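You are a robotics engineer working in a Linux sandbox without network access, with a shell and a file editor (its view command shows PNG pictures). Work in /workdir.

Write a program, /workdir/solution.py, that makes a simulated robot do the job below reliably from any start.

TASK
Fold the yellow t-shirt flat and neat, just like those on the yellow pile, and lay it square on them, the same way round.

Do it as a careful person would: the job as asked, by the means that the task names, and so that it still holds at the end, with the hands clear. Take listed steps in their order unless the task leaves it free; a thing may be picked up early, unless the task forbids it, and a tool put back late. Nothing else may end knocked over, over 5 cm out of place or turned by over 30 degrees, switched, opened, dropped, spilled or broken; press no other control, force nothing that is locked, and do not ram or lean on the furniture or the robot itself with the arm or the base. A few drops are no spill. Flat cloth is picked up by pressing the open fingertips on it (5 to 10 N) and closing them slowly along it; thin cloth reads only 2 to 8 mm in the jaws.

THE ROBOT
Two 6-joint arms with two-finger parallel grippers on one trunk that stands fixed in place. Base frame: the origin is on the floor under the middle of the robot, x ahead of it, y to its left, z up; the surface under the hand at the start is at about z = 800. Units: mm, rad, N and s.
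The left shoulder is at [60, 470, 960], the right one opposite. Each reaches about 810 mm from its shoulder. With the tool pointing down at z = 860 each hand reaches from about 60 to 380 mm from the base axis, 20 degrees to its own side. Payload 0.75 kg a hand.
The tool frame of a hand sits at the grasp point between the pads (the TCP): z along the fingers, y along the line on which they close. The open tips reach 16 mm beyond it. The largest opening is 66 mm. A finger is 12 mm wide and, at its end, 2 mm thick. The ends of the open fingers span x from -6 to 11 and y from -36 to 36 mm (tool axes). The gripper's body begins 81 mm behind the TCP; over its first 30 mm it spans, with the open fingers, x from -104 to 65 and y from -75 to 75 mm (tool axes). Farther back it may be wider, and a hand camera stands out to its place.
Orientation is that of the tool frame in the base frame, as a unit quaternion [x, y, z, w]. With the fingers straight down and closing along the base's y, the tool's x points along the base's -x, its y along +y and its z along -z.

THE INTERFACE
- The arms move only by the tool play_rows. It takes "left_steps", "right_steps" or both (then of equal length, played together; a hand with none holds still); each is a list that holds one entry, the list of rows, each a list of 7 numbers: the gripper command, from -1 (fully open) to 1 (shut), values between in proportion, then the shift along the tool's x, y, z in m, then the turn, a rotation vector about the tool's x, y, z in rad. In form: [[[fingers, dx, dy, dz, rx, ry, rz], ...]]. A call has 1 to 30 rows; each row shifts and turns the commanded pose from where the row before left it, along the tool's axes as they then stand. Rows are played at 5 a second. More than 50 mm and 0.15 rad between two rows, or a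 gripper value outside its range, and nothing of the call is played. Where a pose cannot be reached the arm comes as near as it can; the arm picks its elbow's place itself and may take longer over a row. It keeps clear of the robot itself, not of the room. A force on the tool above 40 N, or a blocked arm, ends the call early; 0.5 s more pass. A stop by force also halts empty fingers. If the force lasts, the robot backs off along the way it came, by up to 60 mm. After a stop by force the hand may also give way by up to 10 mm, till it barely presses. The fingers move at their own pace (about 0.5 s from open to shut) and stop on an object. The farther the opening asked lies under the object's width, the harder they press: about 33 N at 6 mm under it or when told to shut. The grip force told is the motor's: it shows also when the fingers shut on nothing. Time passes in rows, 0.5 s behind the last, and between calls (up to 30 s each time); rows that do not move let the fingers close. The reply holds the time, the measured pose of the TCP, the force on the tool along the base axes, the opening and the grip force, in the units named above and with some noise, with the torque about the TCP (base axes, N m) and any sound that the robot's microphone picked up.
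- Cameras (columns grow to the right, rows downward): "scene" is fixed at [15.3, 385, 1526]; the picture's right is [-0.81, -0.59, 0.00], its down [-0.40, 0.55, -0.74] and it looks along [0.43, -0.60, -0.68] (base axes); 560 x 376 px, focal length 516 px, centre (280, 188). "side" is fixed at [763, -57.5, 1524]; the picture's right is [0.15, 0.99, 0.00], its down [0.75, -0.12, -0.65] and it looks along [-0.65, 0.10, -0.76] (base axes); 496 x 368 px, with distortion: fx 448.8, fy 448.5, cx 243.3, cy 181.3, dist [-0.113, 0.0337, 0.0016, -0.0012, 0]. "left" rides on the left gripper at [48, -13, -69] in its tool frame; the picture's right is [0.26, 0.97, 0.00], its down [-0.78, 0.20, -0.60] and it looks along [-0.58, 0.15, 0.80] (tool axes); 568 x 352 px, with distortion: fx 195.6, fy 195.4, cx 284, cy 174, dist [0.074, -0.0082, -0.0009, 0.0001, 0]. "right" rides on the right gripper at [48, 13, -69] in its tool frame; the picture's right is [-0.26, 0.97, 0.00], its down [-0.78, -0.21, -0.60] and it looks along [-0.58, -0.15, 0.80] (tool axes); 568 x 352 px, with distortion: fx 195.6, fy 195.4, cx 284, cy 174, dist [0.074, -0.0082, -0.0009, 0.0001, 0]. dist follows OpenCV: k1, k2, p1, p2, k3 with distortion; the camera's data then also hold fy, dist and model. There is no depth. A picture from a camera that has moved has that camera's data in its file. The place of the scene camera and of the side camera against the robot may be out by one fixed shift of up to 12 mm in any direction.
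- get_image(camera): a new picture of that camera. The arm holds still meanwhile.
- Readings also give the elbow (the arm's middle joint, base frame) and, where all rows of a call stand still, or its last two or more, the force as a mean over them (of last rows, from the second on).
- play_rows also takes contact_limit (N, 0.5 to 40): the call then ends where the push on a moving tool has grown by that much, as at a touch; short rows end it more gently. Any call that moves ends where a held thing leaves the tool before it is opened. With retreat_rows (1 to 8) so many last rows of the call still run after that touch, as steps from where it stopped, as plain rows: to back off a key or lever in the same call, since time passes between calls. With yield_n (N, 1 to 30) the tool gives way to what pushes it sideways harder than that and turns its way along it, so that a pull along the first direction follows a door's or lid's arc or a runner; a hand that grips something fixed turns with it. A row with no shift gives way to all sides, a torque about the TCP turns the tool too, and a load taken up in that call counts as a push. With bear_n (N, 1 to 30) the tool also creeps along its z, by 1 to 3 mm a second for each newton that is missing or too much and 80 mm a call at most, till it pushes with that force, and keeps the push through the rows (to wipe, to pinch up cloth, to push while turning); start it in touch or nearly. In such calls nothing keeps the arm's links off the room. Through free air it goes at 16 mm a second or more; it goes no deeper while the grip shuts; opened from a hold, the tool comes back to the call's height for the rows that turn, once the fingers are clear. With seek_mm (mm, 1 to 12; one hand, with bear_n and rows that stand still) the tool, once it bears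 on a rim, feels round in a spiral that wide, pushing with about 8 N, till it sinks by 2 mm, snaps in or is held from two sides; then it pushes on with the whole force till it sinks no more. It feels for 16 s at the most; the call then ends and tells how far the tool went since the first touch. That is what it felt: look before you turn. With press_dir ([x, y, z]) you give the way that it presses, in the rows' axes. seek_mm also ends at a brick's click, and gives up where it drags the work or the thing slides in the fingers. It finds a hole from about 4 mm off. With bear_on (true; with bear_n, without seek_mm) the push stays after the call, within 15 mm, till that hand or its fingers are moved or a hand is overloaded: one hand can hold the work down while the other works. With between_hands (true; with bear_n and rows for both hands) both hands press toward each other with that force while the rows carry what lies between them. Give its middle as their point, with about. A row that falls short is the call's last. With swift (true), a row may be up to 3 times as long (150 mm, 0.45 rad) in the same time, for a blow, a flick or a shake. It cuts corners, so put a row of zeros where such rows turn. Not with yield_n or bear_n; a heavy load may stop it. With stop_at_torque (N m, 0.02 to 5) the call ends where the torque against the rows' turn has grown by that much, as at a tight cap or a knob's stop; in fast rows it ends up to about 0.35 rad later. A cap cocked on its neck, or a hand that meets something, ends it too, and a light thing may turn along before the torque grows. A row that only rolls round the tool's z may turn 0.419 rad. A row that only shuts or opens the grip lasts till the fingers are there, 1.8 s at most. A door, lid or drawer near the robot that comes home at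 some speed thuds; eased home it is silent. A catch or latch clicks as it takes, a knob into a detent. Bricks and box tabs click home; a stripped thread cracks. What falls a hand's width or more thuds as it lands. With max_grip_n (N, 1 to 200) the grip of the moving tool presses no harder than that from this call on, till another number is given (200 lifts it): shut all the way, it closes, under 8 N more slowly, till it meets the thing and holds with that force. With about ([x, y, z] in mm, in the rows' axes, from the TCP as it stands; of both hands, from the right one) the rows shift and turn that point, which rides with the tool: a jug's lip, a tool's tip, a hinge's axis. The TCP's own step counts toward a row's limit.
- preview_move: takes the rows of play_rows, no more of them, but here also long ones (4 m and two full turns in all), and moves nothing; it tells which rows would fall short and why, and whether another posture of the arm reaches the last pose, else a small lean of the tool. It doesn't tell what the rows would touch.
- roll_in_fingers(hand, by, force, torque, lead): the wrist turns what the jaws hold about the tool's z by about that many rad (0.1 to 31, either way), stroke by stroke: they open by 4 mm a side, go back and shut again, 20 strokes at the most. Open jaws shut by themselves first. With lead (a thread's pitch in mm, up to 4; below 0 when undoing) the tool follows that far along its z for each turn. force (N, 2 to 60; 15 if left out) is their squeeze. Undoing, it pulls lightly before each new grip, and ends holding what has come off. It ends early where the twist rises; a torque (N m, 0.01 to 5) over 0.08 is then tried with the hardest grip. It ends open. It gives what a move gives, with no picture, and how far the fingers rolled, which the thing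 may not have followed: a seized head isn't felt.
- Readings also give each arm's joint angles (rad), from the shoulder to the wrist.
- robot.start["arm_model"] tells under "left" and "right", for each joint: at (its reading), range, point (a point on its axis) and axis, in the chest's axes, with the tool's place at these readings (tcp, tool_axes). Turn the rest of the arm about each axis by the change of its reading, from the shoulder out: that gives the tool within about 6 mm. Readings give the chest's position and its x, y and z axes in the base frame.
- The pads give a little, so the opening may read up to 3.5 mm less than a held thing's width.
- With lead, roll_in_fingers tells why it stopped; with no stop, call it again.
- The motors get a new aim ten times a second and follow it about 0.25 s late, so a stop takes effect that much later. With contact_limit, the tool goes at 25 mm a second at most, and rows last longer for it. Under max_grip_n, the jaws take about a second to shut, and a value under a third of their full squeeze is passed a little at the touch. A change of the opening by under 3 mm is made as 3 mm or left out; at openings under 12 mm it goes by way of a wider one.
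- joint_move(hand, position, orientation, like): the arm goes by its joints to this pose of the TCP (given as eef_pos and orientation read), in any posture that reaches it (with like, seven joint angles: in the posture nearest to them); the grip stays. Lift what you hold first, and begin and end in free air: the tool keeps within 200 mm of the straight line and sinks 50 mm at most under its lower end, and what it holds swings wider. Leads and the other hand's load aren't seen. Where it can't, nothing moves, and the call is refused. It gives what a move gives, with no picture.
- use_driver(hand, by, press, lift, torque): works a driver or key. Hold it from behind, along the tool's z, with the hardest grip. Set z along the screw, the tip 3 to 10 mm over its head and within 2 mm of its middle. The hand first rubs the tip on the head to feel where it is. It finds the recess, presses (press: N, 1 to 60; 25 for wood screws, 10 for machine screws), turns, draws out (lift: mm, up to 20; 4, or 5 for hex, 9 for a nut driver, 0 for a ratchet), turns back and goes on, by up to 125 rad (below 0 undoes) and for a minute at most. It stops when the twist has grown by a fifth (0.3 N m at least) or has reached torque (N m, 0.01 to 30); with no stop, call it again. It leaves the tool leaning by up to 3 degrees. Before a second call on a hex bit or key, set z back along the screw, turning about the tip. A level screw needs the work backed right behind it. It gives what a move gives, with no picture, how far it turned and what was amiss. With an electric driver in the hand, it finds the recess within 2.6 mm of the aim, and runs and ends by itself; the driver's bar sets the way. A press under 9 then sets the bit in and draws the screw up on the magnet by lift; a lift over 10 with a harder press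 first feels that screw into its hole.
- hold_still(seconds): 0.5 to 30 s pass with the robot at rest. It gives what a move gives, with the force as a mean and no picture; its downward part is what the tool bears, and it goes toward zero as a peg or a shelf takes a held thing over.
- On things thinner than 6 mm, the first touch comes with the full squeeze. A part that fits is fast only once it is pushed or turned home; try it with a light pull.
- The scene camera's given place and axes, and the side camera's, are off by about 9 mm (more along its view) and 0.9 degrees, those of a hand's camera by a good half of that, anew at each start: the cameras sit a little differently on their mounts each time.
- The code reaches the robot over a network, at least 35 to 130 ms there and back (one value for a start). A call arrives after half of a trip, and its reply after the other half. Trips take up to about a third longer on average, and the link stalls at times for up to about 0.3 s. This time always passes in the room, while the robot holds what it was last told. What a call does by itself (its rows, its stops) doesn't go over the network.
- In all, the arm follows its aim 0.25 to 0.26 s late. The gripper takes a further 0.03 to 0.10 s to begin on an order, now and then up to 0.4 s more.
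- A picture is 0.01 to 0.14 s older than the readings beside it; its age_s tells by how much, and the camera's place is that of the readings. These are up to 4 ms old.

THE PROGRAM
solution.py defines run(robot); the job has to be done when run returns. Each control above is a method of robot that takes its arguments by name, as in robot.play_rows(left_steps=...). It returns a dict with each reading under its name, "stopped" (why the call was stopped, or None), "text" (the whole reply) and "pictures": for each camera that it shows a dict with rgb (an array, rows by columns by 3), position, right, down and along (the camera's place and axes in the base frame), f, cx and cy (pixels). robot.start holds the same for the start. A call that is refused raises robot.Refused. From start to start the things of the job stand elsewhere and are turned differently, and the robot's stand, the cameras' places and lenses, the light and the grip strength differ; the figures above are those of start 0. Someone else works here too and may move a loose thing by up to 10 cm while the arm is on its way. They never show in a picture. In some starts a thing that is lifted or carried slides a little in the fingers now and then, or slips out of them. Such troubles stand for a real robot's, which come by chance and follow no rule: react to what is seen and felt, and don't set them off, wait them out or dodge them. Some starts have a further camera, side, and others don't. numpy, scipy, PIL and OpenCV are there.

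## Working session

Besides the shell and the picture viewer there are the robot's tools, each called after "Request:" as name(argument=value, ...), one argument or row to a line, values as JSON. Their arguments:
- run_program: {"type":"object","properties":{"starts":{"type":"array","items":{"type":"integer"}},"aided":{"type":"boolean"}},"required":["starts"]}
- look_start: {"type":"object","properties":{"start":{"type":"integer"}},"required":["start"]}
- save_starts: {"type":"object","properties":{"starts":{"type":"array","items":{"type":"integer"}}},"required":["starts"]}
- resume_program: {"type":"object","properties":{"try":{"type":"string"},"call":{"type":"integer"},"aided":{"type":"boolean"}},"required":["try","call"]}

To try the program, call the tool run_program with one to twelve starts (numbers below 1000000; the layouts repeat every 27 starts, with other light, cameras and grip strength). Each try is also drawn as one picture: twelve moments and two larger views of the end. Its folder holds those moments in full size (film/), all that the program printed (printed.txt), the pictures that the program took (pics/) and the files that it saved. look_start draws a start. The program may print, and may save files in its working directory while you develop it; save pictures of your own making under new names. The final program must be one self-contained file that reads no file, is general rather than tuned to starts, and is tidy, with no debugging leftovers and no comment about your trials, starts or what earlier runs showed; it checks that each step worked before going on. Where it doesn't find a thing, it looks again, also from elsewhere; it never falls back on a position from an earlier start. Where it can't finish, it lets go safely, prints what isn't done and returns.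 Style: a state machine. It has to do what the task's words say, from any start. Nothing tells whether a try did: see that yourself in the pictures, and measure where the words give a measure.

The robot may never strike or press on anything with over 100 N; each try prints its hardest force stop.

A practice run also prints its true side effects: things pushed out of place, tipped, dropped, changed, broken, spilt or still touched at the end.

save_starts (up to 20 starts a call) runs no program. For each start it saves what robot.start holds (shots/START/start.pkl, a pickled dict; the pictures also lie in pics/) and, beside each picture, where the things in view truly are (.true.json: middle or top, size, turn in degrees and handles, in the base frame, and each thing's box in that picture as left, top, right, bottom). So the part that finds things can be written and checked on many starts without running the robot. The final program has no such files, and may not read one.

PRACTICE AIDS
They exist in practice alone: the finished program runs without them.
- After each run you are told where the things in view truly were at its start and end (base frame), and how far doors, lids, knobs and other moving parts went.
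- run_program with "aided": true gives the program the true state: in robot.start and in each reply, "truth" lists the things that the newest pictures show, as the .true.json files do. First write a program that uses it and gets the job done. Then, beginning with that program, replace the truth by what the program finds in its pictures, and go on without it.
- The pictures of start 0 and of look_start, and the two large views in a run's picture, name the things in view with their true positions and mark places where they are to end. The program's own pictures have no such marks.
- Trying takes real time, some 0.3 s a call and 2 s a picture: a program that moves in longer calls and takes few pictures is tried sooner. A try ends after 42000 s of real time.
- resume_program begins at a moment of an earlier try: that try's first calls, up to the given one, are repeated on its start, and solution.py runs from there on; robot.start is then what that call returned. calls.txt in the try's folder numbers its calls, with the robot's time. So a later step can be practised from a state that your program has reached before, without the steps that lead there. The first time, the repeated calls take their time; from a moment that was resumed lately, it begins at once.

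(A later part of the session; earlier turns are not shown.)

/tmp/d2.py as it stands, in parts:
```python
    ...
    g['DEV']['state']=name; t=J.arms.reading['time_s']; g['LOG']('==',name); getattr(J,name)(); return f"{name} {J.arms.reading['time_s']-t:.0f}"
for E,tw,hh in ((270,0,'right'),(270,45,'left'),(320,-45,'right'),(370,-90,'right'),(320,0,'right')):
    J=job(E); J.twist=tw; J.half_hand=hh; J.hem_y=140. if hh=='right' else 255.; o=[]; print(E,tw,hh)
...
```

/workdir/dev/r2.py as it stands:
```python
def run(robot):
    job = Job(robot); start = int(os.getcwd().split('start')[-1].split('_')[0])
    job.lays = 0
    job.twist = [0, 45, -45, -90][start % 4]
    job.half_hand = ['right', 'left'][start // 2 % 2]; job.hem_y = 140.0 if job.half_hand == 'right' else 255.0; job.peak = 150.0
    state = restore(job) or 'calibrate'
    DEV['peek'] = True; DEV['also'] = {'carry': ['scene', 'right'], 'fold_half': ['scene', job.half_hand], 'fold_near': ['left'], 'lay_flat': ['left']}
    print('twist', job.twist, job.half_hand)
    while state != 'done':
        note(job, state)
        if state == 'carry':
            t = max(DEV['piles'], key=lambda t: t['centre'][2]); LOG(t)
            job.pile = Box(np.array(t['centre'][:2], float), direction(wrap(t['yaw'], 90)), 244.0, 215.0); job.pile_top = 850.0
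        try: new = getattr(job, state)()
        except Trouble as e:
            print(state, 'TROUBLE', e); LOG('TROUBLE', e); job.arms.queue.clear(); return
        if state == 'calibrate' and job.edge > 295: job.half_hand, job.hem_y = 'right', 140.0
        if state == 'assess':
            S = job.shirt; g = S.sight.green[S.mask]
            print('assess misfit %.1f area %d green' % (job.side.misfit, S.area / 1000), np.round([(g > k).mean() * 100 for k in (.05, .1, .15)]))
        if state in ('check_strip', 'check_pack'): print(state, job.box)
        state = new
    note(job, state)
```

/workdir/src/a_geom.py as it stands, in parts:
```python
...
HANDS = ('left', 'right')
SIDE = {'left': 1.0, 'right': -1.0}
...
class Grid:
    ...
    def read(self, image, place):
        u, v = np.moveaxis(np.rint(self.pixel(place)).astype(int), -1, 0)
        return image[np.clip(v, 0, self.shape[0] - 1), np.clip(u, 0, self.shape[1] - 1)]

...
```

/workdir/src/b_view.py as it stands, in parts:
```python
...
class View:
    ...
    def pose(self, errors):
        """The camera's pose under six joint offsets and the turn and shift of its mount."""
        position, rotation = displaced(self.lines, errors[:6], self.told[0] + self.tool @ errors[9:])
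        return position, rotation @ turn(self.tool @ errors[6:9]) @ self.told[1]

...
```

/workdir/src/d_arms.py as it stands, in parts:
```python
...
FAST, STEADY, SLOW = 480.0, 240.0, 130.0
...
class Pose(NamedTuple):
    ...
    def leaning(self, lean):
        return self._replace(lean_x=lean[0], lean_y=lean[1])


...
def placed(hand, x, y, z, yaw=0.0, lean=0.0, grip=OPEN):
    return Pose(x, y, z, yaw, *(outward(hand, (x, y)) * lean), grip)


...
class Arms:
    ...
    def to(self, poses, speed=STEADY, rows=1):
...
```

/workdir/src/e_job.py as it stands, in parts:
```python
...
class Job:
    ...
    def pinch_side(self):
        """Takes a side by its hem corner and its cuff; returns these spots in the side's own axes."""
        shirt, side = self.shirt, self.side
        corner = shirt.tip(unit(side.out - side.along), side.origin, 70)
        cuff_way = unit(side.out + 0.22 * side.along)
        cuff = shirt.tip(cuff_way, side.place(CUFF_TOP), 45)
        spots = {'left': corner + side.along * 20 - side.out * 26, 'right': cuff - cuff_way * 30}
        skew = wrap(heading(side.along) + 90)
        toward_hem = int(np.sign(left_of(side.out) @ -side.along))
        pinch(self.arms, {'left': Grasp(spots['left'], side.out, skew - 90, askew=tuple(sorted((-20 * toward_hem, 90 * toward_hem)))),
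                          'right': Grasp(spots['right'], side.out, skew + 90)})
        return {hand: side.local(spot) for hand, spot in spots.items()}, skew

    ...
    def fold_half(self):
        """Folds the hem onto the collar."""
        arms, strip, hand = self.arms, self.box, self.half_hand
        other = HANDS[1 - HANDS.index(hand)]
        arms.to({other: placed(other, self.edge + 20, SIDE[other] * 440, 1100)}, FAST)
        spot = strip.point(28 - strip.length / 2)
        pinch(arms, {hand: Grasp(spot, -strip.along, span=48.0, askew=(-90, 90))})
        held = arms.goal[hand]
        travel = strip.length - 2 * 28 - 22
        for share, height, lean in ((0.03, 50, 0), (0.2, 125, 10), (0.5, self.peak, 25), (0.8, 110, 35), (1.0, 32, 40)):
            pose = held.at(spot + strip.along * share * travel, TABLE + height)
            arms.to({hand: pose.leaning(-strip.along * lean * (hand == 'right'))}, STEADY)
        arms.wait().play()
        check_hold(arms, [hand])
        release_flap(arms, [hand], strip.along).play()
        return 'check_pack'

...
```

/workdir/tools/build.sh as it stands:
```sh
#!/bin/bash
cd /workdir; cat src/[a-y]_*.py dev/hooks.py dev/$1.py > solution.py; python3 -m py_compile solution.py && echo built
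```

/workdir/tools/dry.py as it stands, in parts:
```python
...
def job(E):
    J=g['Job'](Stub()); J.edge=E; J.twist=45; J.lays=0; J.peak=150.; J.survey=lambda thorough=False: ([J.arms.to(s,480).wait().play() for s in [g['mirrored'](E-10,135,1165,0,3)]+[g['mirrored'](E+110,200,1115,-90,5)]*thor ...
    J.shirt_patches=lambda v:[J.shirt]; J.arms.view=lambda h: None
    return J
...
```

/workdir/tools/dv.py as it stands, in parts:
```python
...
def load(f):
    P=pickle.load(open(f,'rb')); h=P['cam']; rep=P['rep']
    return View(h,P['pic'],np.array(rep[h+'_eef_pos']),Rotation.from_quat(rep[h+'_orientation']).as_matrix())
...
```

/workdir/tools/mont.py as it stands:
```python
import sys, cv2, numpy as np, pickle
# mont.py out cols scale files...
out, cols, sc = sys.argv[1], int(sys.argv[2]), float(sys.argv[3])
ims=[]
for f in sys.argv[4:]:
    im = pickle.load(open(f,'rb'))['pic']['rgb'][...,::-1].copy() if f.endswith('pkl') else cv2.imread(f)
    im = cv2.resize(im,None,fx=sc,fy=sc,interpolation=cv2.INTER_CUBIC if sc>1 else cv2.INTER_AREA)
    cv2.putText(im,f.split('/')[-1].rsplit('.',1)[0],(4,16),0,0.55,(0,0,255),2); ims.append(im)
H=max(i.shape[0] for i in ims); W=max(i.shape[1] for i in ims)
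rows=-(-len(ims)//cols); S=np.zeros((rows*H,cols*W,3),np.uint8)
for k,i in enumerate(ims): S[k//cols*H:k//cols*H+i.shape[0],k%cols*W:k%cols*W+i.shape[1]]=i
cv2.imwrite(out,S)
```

```bash
cd /workdir && python3 - <<'EOF'
s=open('src/e_job.py').read()
s=s.replace("arms, strip, hand = self.arms, self.box, self.half_hand\n        other = HANDS[1 - HANDS.index(hand)]\n        arms.to({other: placed(other, self.edge + 20, SIDE[other] * 440, 1100)}, FAST)","arms, strip, hand = self.arms, self.box, 'right'\n        arms.to({'left': placed('left', self.edge + 20, 440, 1100)}, FAST)")
s=s.replace("-strip.along * lean * (hand == 'right')","-strip.along * lean")
s=s.replace("        held = arms.goal[hand]\n        travel","        held = arms.goal[hand]\n        travel")
s=s.replace("""            arms.to({hand: pose.leaning(-strip.along * lean)}, STEADY)""","""            arms.to({hand: pose.leaning(held.lean * (1 - share) - strip.along * lean * share)}, STEADY)""")
s=s.replace("for share, height, lean in ((0.03, 50, 0), (0.2, 125, 10), (0.5, self.peak, 25), (0.8, 110, 35), (1.0, 32, 40)):","lean = 35.0\n        for share, height in ((0.03, 50), (0.2, 0.8 * self.peak), (0.5, self.peak), (0.8, 0.7 * self.peak), (1.0, 32)):")
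open('src/e_job.py','w').write(s)
s=open('dev/r2.py').read()
s=s.replace("job.half_hand = ['right', 'left'][start // 2 % 2]; job.hem_y = 140.0 if job.half_hand == 'right' else 255.0; job.peak = 150.0","job.hem_y = 140.0; job.peak = [150.0, 100.0][start // 4 % 2]")
s=s.replace("job.half_hand]","'right']").replace("job.twist, job.half_hand)","job.twist, job.peak)")
s=s.replace("        if state == 'calibrate' and job.edge > 295: job.half_hand, job.hem_y = 'right', 140.0\n","")
open('dev/r2.py','w').write(s)
EOF
sed -i "s/'left'),(320/'right'),(320/" /tmp/d2.py; tools/build.sh r2; python3 tools/dry.py /tmp/d2.py; grep -A14 "== fold_half" /tmp/dry/log.txt | head -50; python3 - <<'EOF'
import pickle
print([ (i,'side' in pickle.load(open(f'/workdir/shots/{i}/start.pkl','rb'))['pictures']) for i in range(30)])
EOF
```

```text
built
270 0 right
['hang_out 14', 'take_tail 10', 'spread 7', 'assess 2', 'lay_flat 14', 'assess 2', 'lay_flat 14', 'assess 2', 'fold_near 10', 'check_strip 4', 'fold_half 11', 'check_pack 7', 'find_pile 7', 'carry 16', 'inspect 7'] 126.6
270 45 right
   !! jump right [ 368. -685.  957.] [-0.  -0.2 -0.1  1.7  0.5 -1.7] carry
['hang_out 14', 'take_tail 10', 'spread 7', 'assess 2', 'lay_flat 14', 'assess 2', 'lay_flat 14', 'assess 2', 'fold_near 10', 'check_strip 4', 'fold_half 11', 'check_pack 7', 'find_pile 7', 'carry 16', 'inspect 7'] 125.8
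320 -45 right
   !! jump right [ 368. -685.  957.] [-0.  -0.2 -0.1  1.7  0.5 -1.7] carry
['hang_out 14', 'take_tail 10', 'spread 7', 'assess 2', 'lay_flat 14', 'assess 2', 'lay_flat 14', 'assess 2', 'fold_near 11', 'check_strip 4', 'fold_half 11', 'check_pack 7', 'find_pile 7', 'carry 16', 'inspect 7'] 127.2
370 -90 right
   !! low body left [691. 238. 805.] 803 lay_flat
   !! low body left [691. 238. 805.] 803 lay_flat
   !! low body left [692. 236. 805.] 803 lay_flat
   !! low body left [692. 234. 805.] 803 lay_flat
   !! low body left [693. 232. 805.] 803 lay_flat
   !! low body left [693. 230. 805.] 803 lay_flat
   !! low body left [694. 228. 805.] 803 lay_flat
   !! low body left [694. 228. 805.] 803 lay_flat
   !! low body left [748. 183. 864.] 811 lay_flat
   !! low body left [754. 183. 843.] 778 lay_flat
   !! low body left [749. 183. 841.] 783 lay_flat
   !! low body left [744. 183. 840.] 788 lay_flat
   !! low body left [739. 182. 838.] 793 lay_flat
   !! low body left [732. 182. 832.] 794 lay_flat
   !! low body left [724. 182. 827.] 796 lay_flat
   !! low body left [724. 182. 827.] 796 lay_flat
   !! low body left [716. 182. 827.] 796 lay_flat
   !! low body left [716. 182. 827.] 796 lay_flat
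   !! low body left [693. 182. 833.] 802 lay_flat
   !! low body left [671. 182. 839.] 808 lay_flat
   !! low body left [754. 183. 843.] 803 lay_flat
   !! low body left [749. 182. 841.] 808 lay_flat
   !! jump right [ 368. -685.  957.] [-0.  -0.2 -0.1  1.7  0.5 -1.7] carry
['hang_out 15', 'take_tail 10', 'spread 7', 'assess 2', 'lay_flat 15', 'assess 3', 'lay_flat 14', 'assess 2', 'fold_near 11', 'check_strip 4', 'fold_half 11', 'check_pack 7', 'find_pile 7', 'carry 16', 'inspect 7'] 129.8
320 0 right
['hang_out 14', 'take_tail 10', 'spread 7', 'assess 2', 'lay_flat 14', 'assess 2', 'lay_flat 14', 'assess 2', 'fold_near 11', 'check_strip 4', 'fold_half 11', 'check_pack 7', 'find_pile 7', 'carry 16', 'inspect 7'] 128.0
== fold_half
  #33 rows=12 t=81.8 dt=3.0 wall=1
      l [290, 440, 1100, 0, 0, 0] err=[0. 0. 0.] F=[ 0. -7.  0.] open=66.0
      r [420, 133, 849, 30, 36, 21] err=[ 0. -0.  0.] F=[0. 7. 0.] open=48.0 [''] 
  #34 rows=10 t=84.4 dt=2.6 wall=1
      r [423, 121, 793, 30, 36, 21] err=[ 0. -0.  0.] F=[0. 7. 0.] open=4.5 [''] 
  #35 rows=15 t=88.0 dt=3.6 wall=1
      r [432, -294, 832, 30, 0, 35] err=[ 0. -0.  0.] F=[0. 7. 0.] open=4.5 [''] 
  #36 rows=5 t=89.6 dt=1.6 wall=1
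      r [432, -358, 914, 30, 0, 35] err=[ 0. -0.  0.] F=[0. 7. 0.] open=26.0 [''] 
== check_pack
  #37 rows=5 t=91.2 dt=1.6 wall=1
      r [322, -223, 1120, 0, 0, 0] err=[ 0. -0.  0.] F=[0. 7. 0.] open=66.0 [''] 
  #38 rows=7 t=93.2 dt=2.0 wall=1
      r [442, -298, 1120, 90, 0, 0] err=[ 0. -0.  0.] F=[0. 7. 0.] open=66.0 [''] 
--
== fold_half
  #84 rows=12 t=82.0 dt=3.0 wall=3
      l [290, 440, 1100, 0, 0, 0] err=[0. 0. 0.] F=[ 0. -7.  0.] open=66.0
      r [420, 133, 849, 30, 36, 21] err=[ 0. -0. -0.] F=[0. 7. 0.] open=48.0 [''] 
  #85 rows=10 t=84.6 dt=2.6 wall=3
      r [423, 121, 793, 30, 36, 21] err=[ 0. -0. -0.] F=[0. 7. 0.] open=4.5 [''] 
  #86 rows=15 t=88.2 dt=3.6 wall=3
      r [432, -294, 832, 30, 0, 35] err=[-0. -0. -0.] F=[0. 7. 0.] open=4.5 [''] 
  #87 rows=5 t=89.8 dt=1.6 wall=3
      r [432, -358, 914, 30, 0, 35] err=[-0.  0. -0.] F=[0. 7. 0.] open=26.0 [''] 
== check_pack
  #88 rows=5 t=91.4 dt=1.6 wall=3
      r [322, -223, 1120, 0, 0, 0] err=[-0.  0. -0.] F=[0. 7. 0.] open=66.0 [''] 
  #89 rows=7 t=93.4 dt=2.0 wall=3
      r [442, -298, 1120, 90, 0, 0] err=[-0.  0. -0.] F=[0. 7. 0.] open=66.0 [''] 
--
== fold_half
  #135 rows=12 t=83.2 dt=3.0 wall=4
      l [340, 440, 1100, 0, 0, 0] err=[-0.  0. -0.] F=[ 0. -7.  0.] open=66.0
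      r [432, 130, 849, 40, 28, 23] err=[ 0. -0.  0.] F=[0. 7. 0.] open=48.0 [''] 
  #136 rows=10 t=85.8 dt=2.6 wall=4
      r [435, 119, 793, 40, 28, 23] err=[ 0. -0.  0.] F=[0. 7. 0.] open=4.5 [''] 
  #137 rows=15 t=89.4 dt=3.6 wall=4
      r [447, -294, 832, 40, 0, 35] err=[ 0.  0. -0.] F=[0. 7. 0.] open=4.5 [''] 
  #138 rows=5 t=91.0 dt=1.6 wall=4
      r [447, -358, 914, 40, 0, 35] err=[ 0.  0. -0.] F=[0. 7. 0.] open=26.0 [''] 
== check_pack
  #139 rows=6 t=92.8 dt=1.8 wall=4
      r [337, -223, 1120, 0, 0, 0] err=[ 0.  0. -0.] F=[0. 7. 0.] open=66.0 [''] 
  #140 rows=7 t=94.8 dt=2.0 wall=4
      r [457, -298, 1120, 90, 0, 0] err=[-0.  0. -0.] F=[0. 7. 0.] open=66.0 [''] 
--
== fold_half
  #186 rows=12 t=85.6 dt=3.0 wall=6
[(0, True), (1, True), (2, True), (3, True), (4, True), (5, True), (6, True), (7, True), (8, True), (9, True), (10, True), (11, True), (12, True), (13, True), (14, True), (15, True), (16, True), (17, True), (18, True), (19, True), (20, True), (21, True), (22, True), (23, True), (24, True), (25, True), (26, True), (27, True), (28, True), (29, True)]
```

Request:
run_program(
  starts=[0,1,2,4,5,7,11,18],
  aided=true,
)

```text
start 0: the program ran to its end; ended at 56 s after 45 calls; force stops 0; side effects: none; picture: runs/009_start0/film.png
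truly, at the start (base frame, mm): yellow t-shirt middle [436.0, -144.0, 832.0], its own corners (two of the hem, then the upper outer ends) [[414.0, -87.0, 801.0], [462.0, -137.0, 801.0], [427.0, -250.0, 804.0], [400.0, -172.0, 801.0]], the middle of its top edge [403.0, -159.0, 859.0], 18% lying open; unstapled canvas middle [420.0, 500.0, 810.0], turned 90.0 degrees
truly, at the end (base frame, mm): yellow t-shirt middle [538.0, -78.0, 806.0], its own corners (two of the hem, then the upper outer ends) [[320.0, 104.0, 802.0], [328.0, -248.0, 811.0], [621.0, -312.0, 812.0], [616.0, 174.0, 814.0]], the middle of its top edge [537.0, -79.0, 806.0], 69% lying open
truly, parts that move: staple gun lever turns from 0 (shut) to 22 (open) degrees: -0 at the start, -0 to -0 on the way, -0 at the end
twist 0 150.0
assess TROUBLE no side lies free

start 1: the program ran to its end; ended at 79 s after 58 calls; force stops 0; side effects: none; picture: runs/009_start1/film.png
truly, at the start (base frame, mm): yellow t-shirt middle [471.0, 54.0, 832.0], its own corners (two of the hem, then the upper outer ends) [[442.0, 107.0, 801.0], [496.0, 64.0, 801.0], [479.0, -53.0, 804.0], [440.0, 21.0, 801.0]], the middle of its top edge [441.0, 34.0, 859.0], 18% lying open
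truly, at the end (base frame, mm): yellow t-shirt middle [509.0, -45.0, 808.0], its own corners (two of the hem, then the upper outer ends) [[569.0, 189.0, 822.0], [400.0, 203.0, 810.0], [433.0, -158.0, 806.0], [504.0, -157.0, 816.0]], the middle of its top edge [514.0, -228.0, 802.0], 62% lying open
truly, parts that move: staple gun lever turns from 0 (shut) to 22 (open) degrees: -0 at the start, -0 to -0 on the way, -0 at the end; hair dryer switch turns from -12 (shut) to 12 (open) degrees: -12 at the start, -12 to -12 on the way, -12 at the end; top plan chest drawer slides from 0 (shut) to 613 (open) mm: 0 at the start, 0 to 0 on the way, 0 at the end
twist 45 150.0
assess misfit 5.5 area 129 green [0. 0. 0.]
assess TROUBLE no side lies free

start 2: the program ran to its end; ended at 58 s after 44 calls; force stops 0; side effects: none; picture: runs/009_start2/film.png
truly, at the start (base frame, mm): yellow t-shirt middle [487.0, -161.0, 832.0], its own corners (two of the hem, then the upper outer ends) [[478.0, -101.0, 801.0], [514.0, -160.0, 801.0], [456.0, -263.0, 804.0], [446.0, -181.0, 801.0]], the middle of its top edge [452.0, -169.0, 859.0], 18% lying open
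truly, at the end (base frame, mm): yellow t-shirt middle [537.0, -50.0, 809.0], its own corners (two of the hem, then the upper outer ends) [[293.0, 94.0, 802.0], [347.0, -248.0, 812.0], [614.0, -267.0, 815.0], [594.0, 213.0, 801.0]], the middle of its top edge [618.0, -51.0, 802.0], 71% lying open
truly, parts that move: staple gun lever turns from 0 (shut) to 22 (open) degrees: -0 at the start, -0 to -0 on the way, -0 at the end
twist -45 150.0
assess TROUBLE no side lies free

start 4: the program ran to its end; ended at 59 s after 45 calls; force stops 0; side effects: none; picture: runs/009_start4/film.png
truly, at the start (base frame, mm): yellow t-shirt middle [487.0, -83.0, 832.0], its own corners (two of the hem, then the upper outer ends) [[464.0, -27.0, 801.0], [513.0, -76.0, 801.0], [482.0, -190.0, 804.0], [453.0, -113.0, 801.0]], the middle of its top edge [455.0, -100.0, 859.0], 18% lying open; folded yellow t-shirt middle [490.0, -560.0, 840.0], turned -74.0 degrees; folded yellow t-shirt middle [493.0, -562.0, 819.0], turned -76.0 degrees; shirt board middle [491.0, -567.0, 804.0], turned -75.0 degrees
truly, at the end (base frame, mm): yellow t-shirt middle [524.0, -6.0, 805.0], its own corners (two of the hem, then the upper outer ends) [[265.0, 96.0, 803.0], [369.0, -242.0, 802.0], [644.0, -219.0, 807.0], [545.0, 278.0, 813.0]], the middle of its top edge [525.0, 12.0, 806.0], 71% lying open
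truly, parts that move: staple gun lever turns from 0 (shut) to 22 (open) degrees: -0 at the start, -0 to -0 on the way, -0 at the end; hair dryer switch turns from -12 (shut) to 12 (open) degrees: -12 at the start, -12 to -12 on the way, -12 at the end
twist 0 100.0
assess TROUBLE no side lies free

start 5: the program ran to its end; ended at 55 s after 44 calls; force stops 0; side effects: none; picture: runs/009_start5/film.png
truly, at the start (base frame, mm): yellow t-shirt middle [454.0, -85.0, 832.0], its own corners (two of the hem, then the upper outer ends) [[442.0, -25.0, 801.0], [481.0, -82.0, 801.0], [429.0, -188.0, 804.0], [414.0, -107.0, 801.0]], the middle of its top edge [419.0, -94.0, 859.0], 18% lying open
truly, at the end (base frame, mm): yellow t-shirt middle [535.0, -10.0, 806.0], its own corners (two of the hem, then the upper outer ends) [[285.0, 114.0, 804.0], [359.0, -227.0, 811.0], [644.0, -236.0, 806.0], [580.0, 258.0, 805.0]], the middle of its top edge [533.0, -7.0, 806.0], 70% lying open
truly, parts that move: staple gun lever turns from 0 (shut) to 22 (open) degrees: -0 at the start, -0 to -0 on the way, -0 at the end
twist 45 100.0
assess TROUBLE no side lies free

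start 7: the program ran to its end; ended at 58 s after 44 calls; force stops 0; side effects: none; picture: runs/009_start7/film.png
truly, at the start (base frame, mm): yellow t-shirt middle [483.0, -59.0, 832.0], its own corners (two of the hem, then the upper outer ends) [[473.0, 1.0, 801.0], [510.0, -58.0, 801.0], [453.0, -162.0, 804.0], [442.0, -80.0, 801.0]], the middle of its top edge [447.0, -68.0, 859.0], 18% lying open; unstapled canvas middle [420.0, 500.0, 810.0], turned 90.0 degrees
truly, at the end (base frame, mm): yellow t-shirt middle [522.0, -65.0, 806.0], its own corners (two of the hem, then the upper outer ends) [[293.0, 111.0, 803.0], [307.0, -244.0, 809.0], [638.0, -299.0, 808.0], [586.0, 185.0, 808.0]], the middle of its top edge [535.0, -71.0, 806.0], 72% lying open
truly, parts that move: staple gun lever turns from 0 (shut) to 22 (open) degrees: -0 at the start, -0 to -0 on the way, -0 at the end; hair dryer switch turns from -12 (shut) to 12 (open) degrees: -12 at the start, -12 to -12 on the way, -12 at the end
twist -90 100.0
assess TROUBLE no side lies free

start 11: the program ran to its end; ended at 58 s after 45 calls; force stops 0; side effects: none; picture: runs/009_start11/film.png
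truly, at the start (base frame, mm): yellow t-shirt middle [498.0, -142.0, 832.0], its own corners (two of the hem, then the upper outer ends) [[456.0, -98.0, 801.0], [519.0, -126.0, 801.0], [532.0, -244.0, 804.0], [476.0, -182.0, 801.0]], the middle of its top edge [474.0, -169.0, 859.0], 18% lying open; folded yellow t-shirt middle [483.0, -613.0, 840.0], turned -107.0 degrees; folded yellow t-shirt middle [479.0, -621.0, 819.0], turned -110.0 degrees; shirt board middle [480.0, -619.0, 804.0], turned -108.0 degrees; unstapled canvas middle [420.0, 450.0, 810.0], turned 90.0 degrees
truly, at the end (base frame, mm): yellow t-shirt middle [594.0, -14.0, 814.0], its own corners (two of the hem, then the upper outer ends) [[579.0, 242.0, 802.0], [453.0, -20.0, 803.0], [623.0, -289.0, 814.0], [586.0, 207.0, 817.0]], the middle of its top edge [658.0, -43.0, 802.0], 37% lying open
truly, parts that move: staple gun lever turns from 0 (shut) to 22 (open) degrees: -0 at the start, -0 to -0 on the way, -0 at the end; hair dryer switch turns from -12 (shut) to 12 (open) degrees: -12 at the start, -12 to -12 on the way, -12 at the end
twist -90 150.0
assess TROUBLE no side lies free

start 18: the program ran to its end; ended at 61 s after 45 calls; force stops 0; side effects: none; picture: runs/009_start18/film.png
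truly, at the start (base frame, mm): yellow t-shirt middle [557.0, -201.0, 832.0], its own corners (two of the hem, then the upper outer ends) [[515.0, -157.0, 801.0], [579.0, -185.0, 801.0], [590.0, -302.0, 804.0], [535.0, -241.0, 801.0]], the middle of its top edge [533.0, -228.0, 859.0], 18% lying open
truly, at the end (base frame, mm): yellow t-shirt middle [589.0, -104.0, 807.0], its own corners (two of the hem, then the upper outer ends) [[372.0, 87.0, 803.0], [374.0, -265.0, 810.0], [671.0, -332.0, 807.0], [678.0, 143.0, 813.0]], the middle of its top edge [607.0, -100.0, 806.0], 69% lying open
truly, parts that move: staple gun lever turns from 0 (shut) to 22 (open) degrees: -0 at the start, -0 to -0 on the way, -0 at the end; hair dryer switch turns from -12 (shut) to 12 (open) degrees: -12 at the start, -12 to -12 on the way, -12 at the end
twist -45 150.0
assess TROUBLE no side lies free
```

```bash
cd /workdir && export OMP_NUM_THREADS=1 && python3 tools/st.py 009 take_tail,assess 1.9; tail -32 runs/009_start1/log.txt; ls runs/009_start1
```

```text
      r [368, -318, 1190, 0, 9, 4] err=[ 1.7  2.1 -4.3] F=[3.5 4.5 2. ] open=4.9  
  #43 rows=17 t=58.3 dt=4.6 wall=924
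      l [598, 283, 924, 0, 9, -4] err=[ -2.5  -0.4 -17.5] F=[ 0.   1.2 -1.6] open=66.1
      r [668, -343, 924, 0, 14, 3] err=[ -3.9   2.3 -27.4] F=[ 1.8  1.1 -1. ] open=65.7  
== assess call 43 t 58.3
   truth [[591, 216, 802], [473, -22, 802], [674, -326, 813], [314, 32, 809]] neck [426.0, -230.0, 802.0] open 0.69
  #44 rows=7 t=60.5 dt=2.2 wall=930
      l [268, 135, 1165, 0, 2, -3] err=[ 2.2  0.5 -1.2] F=[-1.4  1.5 -3.4] open=66.1
      r [268, -135, 1165, 0, 2, 3] err=[-1.9 -2.9  3.1] F=[-2.1 -2.9 -4.4] open=65.7  
== lay_flat call 46 t 60.5
   truth [[591, 216, 802], [473, -22, 802], [674, -326, 813], [314, 32, 809]] neck [426.0, -230.0, 802.0] open 0.69
  #47 rows=10 t=64.0 dt=3.5 wall=939
      l [590, 204, 845, -137, 2, -1] err=[-2.8 -1.   3.4] F=[-4.6  1.8  0.1] open=49.0
      r [331, 44, 845, 43, 0, 0] err=[1.3 1.6 6.6] F=[0.5 0.4 1.7] open=49.8  
  #48 rows=10 t=66.7 dt=2.7 wall=980
      l [593, 199, 789, -137, 2, -1] err=[ 3.3 -1.4 12. ] F=[-2.1  1.3  7.8] open=2.7
      r [336, 33, 789, 43, 0, 0] err=[ 1.6  6.5 15.4] F=[ 2.4  6.9 12.9] open=3.8  
  #49 rows=11 t=69.7 dt=3.0 wall=1025
      l [378, 157, 1260, -90, 32, -7] err=[ 0.1 -0.9  1.6] F=[-1.7  4.5 -5.8] open=2.7
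      r [378, -137, 1335, 90, 46, 22] err=[-2.  -1.6 -4.3] F=[-0.8 -0.3 -3.4] open=3.4  
  #52 rows=22 t=75.2 dt=5.5 wall=1100
      l [644, 157, 816, -90, 30, 0] err=[  0.4   3.5 -14.3] F=[ 6.9 -4.2  2.2] open=2.7
      r [558, -137, 820, 90, 30, 0] err=[-1.6 -5.2 -4.1] F=[-1.8 -1.7  2. ] open=3.4  
  #55 rows=5 t=77.0 dt=1.8 wall=1126
      l [580, 157, 898, -90, 30, 0] err=[ -0.8   4.  -19.6] F=[ 3.  -1.  -0.1] open=25.5
      r [494, -137, 902, 90, 30, 0] err=[ -2.   -2.9 -19. ] F=[ 0.1  0.7 -1.8] open=26.2  
== assess call 55 t 77.0
   truth [[569, 189, 822], [400, 203, 810], [433, -158, 806], [504, -157, 816]] neck [514.0, -228.0, 802.0] open 0.62
  #56 rows=7 t=79.1 dt=2.1 wall=1131
      l [268, 135, 1165, 0, 2, -3] err=[ 3.2 -3.2 -7.8] F=[ 0.   0.4 -1.9] open=65.4
      r [268, -135, 1165, 0, 2, 3] err=[-0.7  0.9 -6. ] F=[-1.  -2.2 -3.4] open=66.1  
TROUBLE no side lies free
cal.pk
calls.txt
film
film.png
k028_hang_out_side.png
k030_take_tail_side.png
k036_take_tail_side.png
k038_spread_side.png
k050_lay_flat_side.png
k051_lay_flat_left.png
k053_lay_flat_side.png
k054_lay_flat_left.png
log.txt
pics
printed.txt
s000_calibrate.pk
s018_hang_out.pk
s028_take_tail.pk
s036_spread.pk
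s043_assess.pk
s046_lay_flat.pk
s055_assess.pk
solution.py
v001_calibrate_left.pkl
v002_calibrate_right.pkl
v003_calibrate_left.pkl
v004_calibrate_right.pkl
v005_calibrate_left.pkl
v006_calibrate_right.pkl
v007_calibrate_left.pkl
v008_calibrate_right.pkl
v009_calibrate_left.pkl
v010_calibrate_right.pkl
v011_calibrate_left.pkl
v012_calibrate_right.pkl
v013_hang_out_right.pkl
v014_hang_out_right.pkl
v015_hang_out_right.pkl
v016_take_tail_left.pkl
v017_take_tail_left.pkl
v018_assess_left.pkl
v019_assess_right.pkl
v020_assess_left.pkl
v021_assess_right.pkl
```

View /workdir/view/a.png

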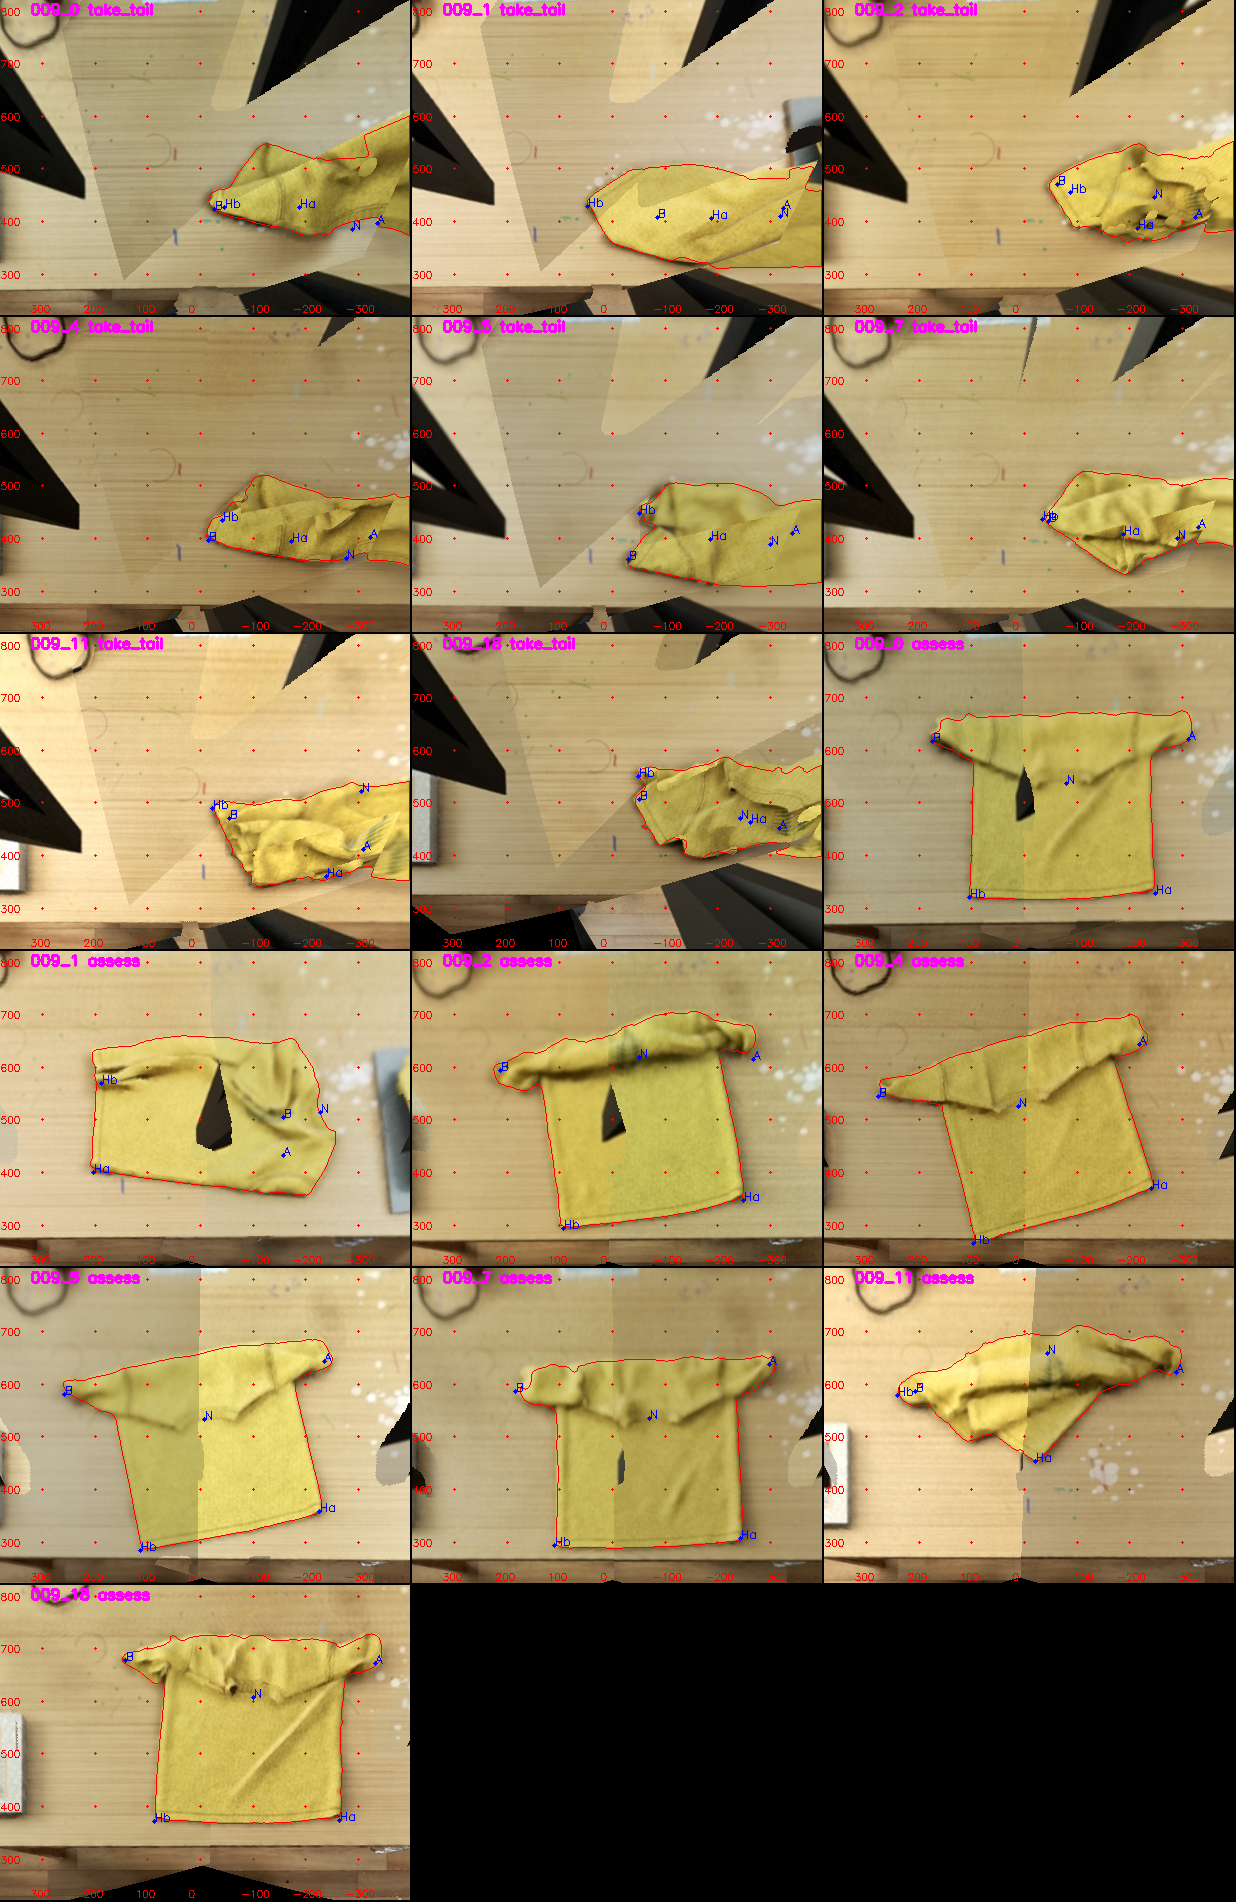

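```bash
cd /workdir/runs/009_start1 && python3 ../../tools/mont.py ../../view/a.png 3 1.0 k028*.png k030*.png k038*.png k050*.png k051*.png k053*.png k054*.png v018*.pkl v019*.pkl; ls film; cd /workdir; grep -A22 "== spread" runs/009_start0/log.txt
```

```text
00_0s.png
01_6s.png
02_11s.png
03_27s.png
04_32s.png
05_39s.png
06_46s.png
07_51s.png
08_58s.png
09_70s.png
10_75s.png
11_79s.png
== spread call 36 t 43.4
   truth [[428, -35, 800], [425, -183, 826], [395, -336, 1076], [423, -35, 810]] neck [380.0, -280.0, 835.0] open 0.22
  #37 rows=10 t=46.1 dt=2.7 wall=761
      l [364, 210, 1190, 0, 8, -6] err=[ 4.  -5.4 -8.9] F=[-0.8 -0.1 -4. ] open=3.5
      r [364, -270, 1190, 0, 8, 5] err=[  3.5   3.4 -10.3] F=[-0.7  0.2 -3.8] open=3.8  
  #39 rows=3 t=47.3 dt=1.2 wall=792
      l [364, 222, 1190, 0, 8, -6] err=[ 2.9 -6.4 -6.8] F=[ 3.7 -5.3  3.9] open=3.5
      r [364, -282, 1190, 0, 9, 5] err=[ 4.7  4.9 -5.8] F=[3.7 4.  3.6] open=4.1  
  #40 rows=3 t=48.5 dt=1.2 wall=823
      l [364, 234, 1190, 0, 8, -6] err=[ 1.6 -9.  -7.7] F=[ 3.4 -6.8  4.1] open=3.5
      r [364, -294, 1190, 0, 9, 5] err=[ 3.5  5.6 -6.3] F=[2.7 5.9 2.3] open=4.1  
  #41 rows=3 t=49.6 dt=1.1 wall=856
      l [364, 246, 1190, 0, 8, -6] err=[  0.1 -12.2  -7.1] F=[ 2.9 -9.5  0.7] open=3.8
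      r [364, -306, 1190, 0, 9, 5] err=[ 2.9  9.8 -6.3] F=[ 3.3 10.4  3.4] open=4.1  
  #42 rows=17 t=54.1 dt=4.5 wall=937
      l [594, 265, 924, 0, 9, -4] err=[ -5.   -1.6 -21.5] F=[-1.2  0.4 -1.4] open=66.1
      r [664, -325, 924, 0, 14, 4] err=[ -2.1   4.  -25.3] F=[9.4 2.  0. ] open=65.5  
== assess call 42 t 54.1
   truth [[320, 104, 802], [328, -248, 811], [621, -312, 812], [616, 174, 814]] neck [537.0, -79.0, 806.0] open 0.69
  #43 rows=7 t=56.2 dt=2.1 wall=942
      l [264, 135, 1165, 0, 2, -3] err=[ 2.5 -1.2 -7.7] F=[-0.3  1.9 -3.4] open=66.1
      r [264, -135, 1165, 0, 2, 3] err=[  3.5  -3.7 -10.6] F=[-0.3 -1.4 -4. ] open=65.5  
TROUBLE no side lies free
```

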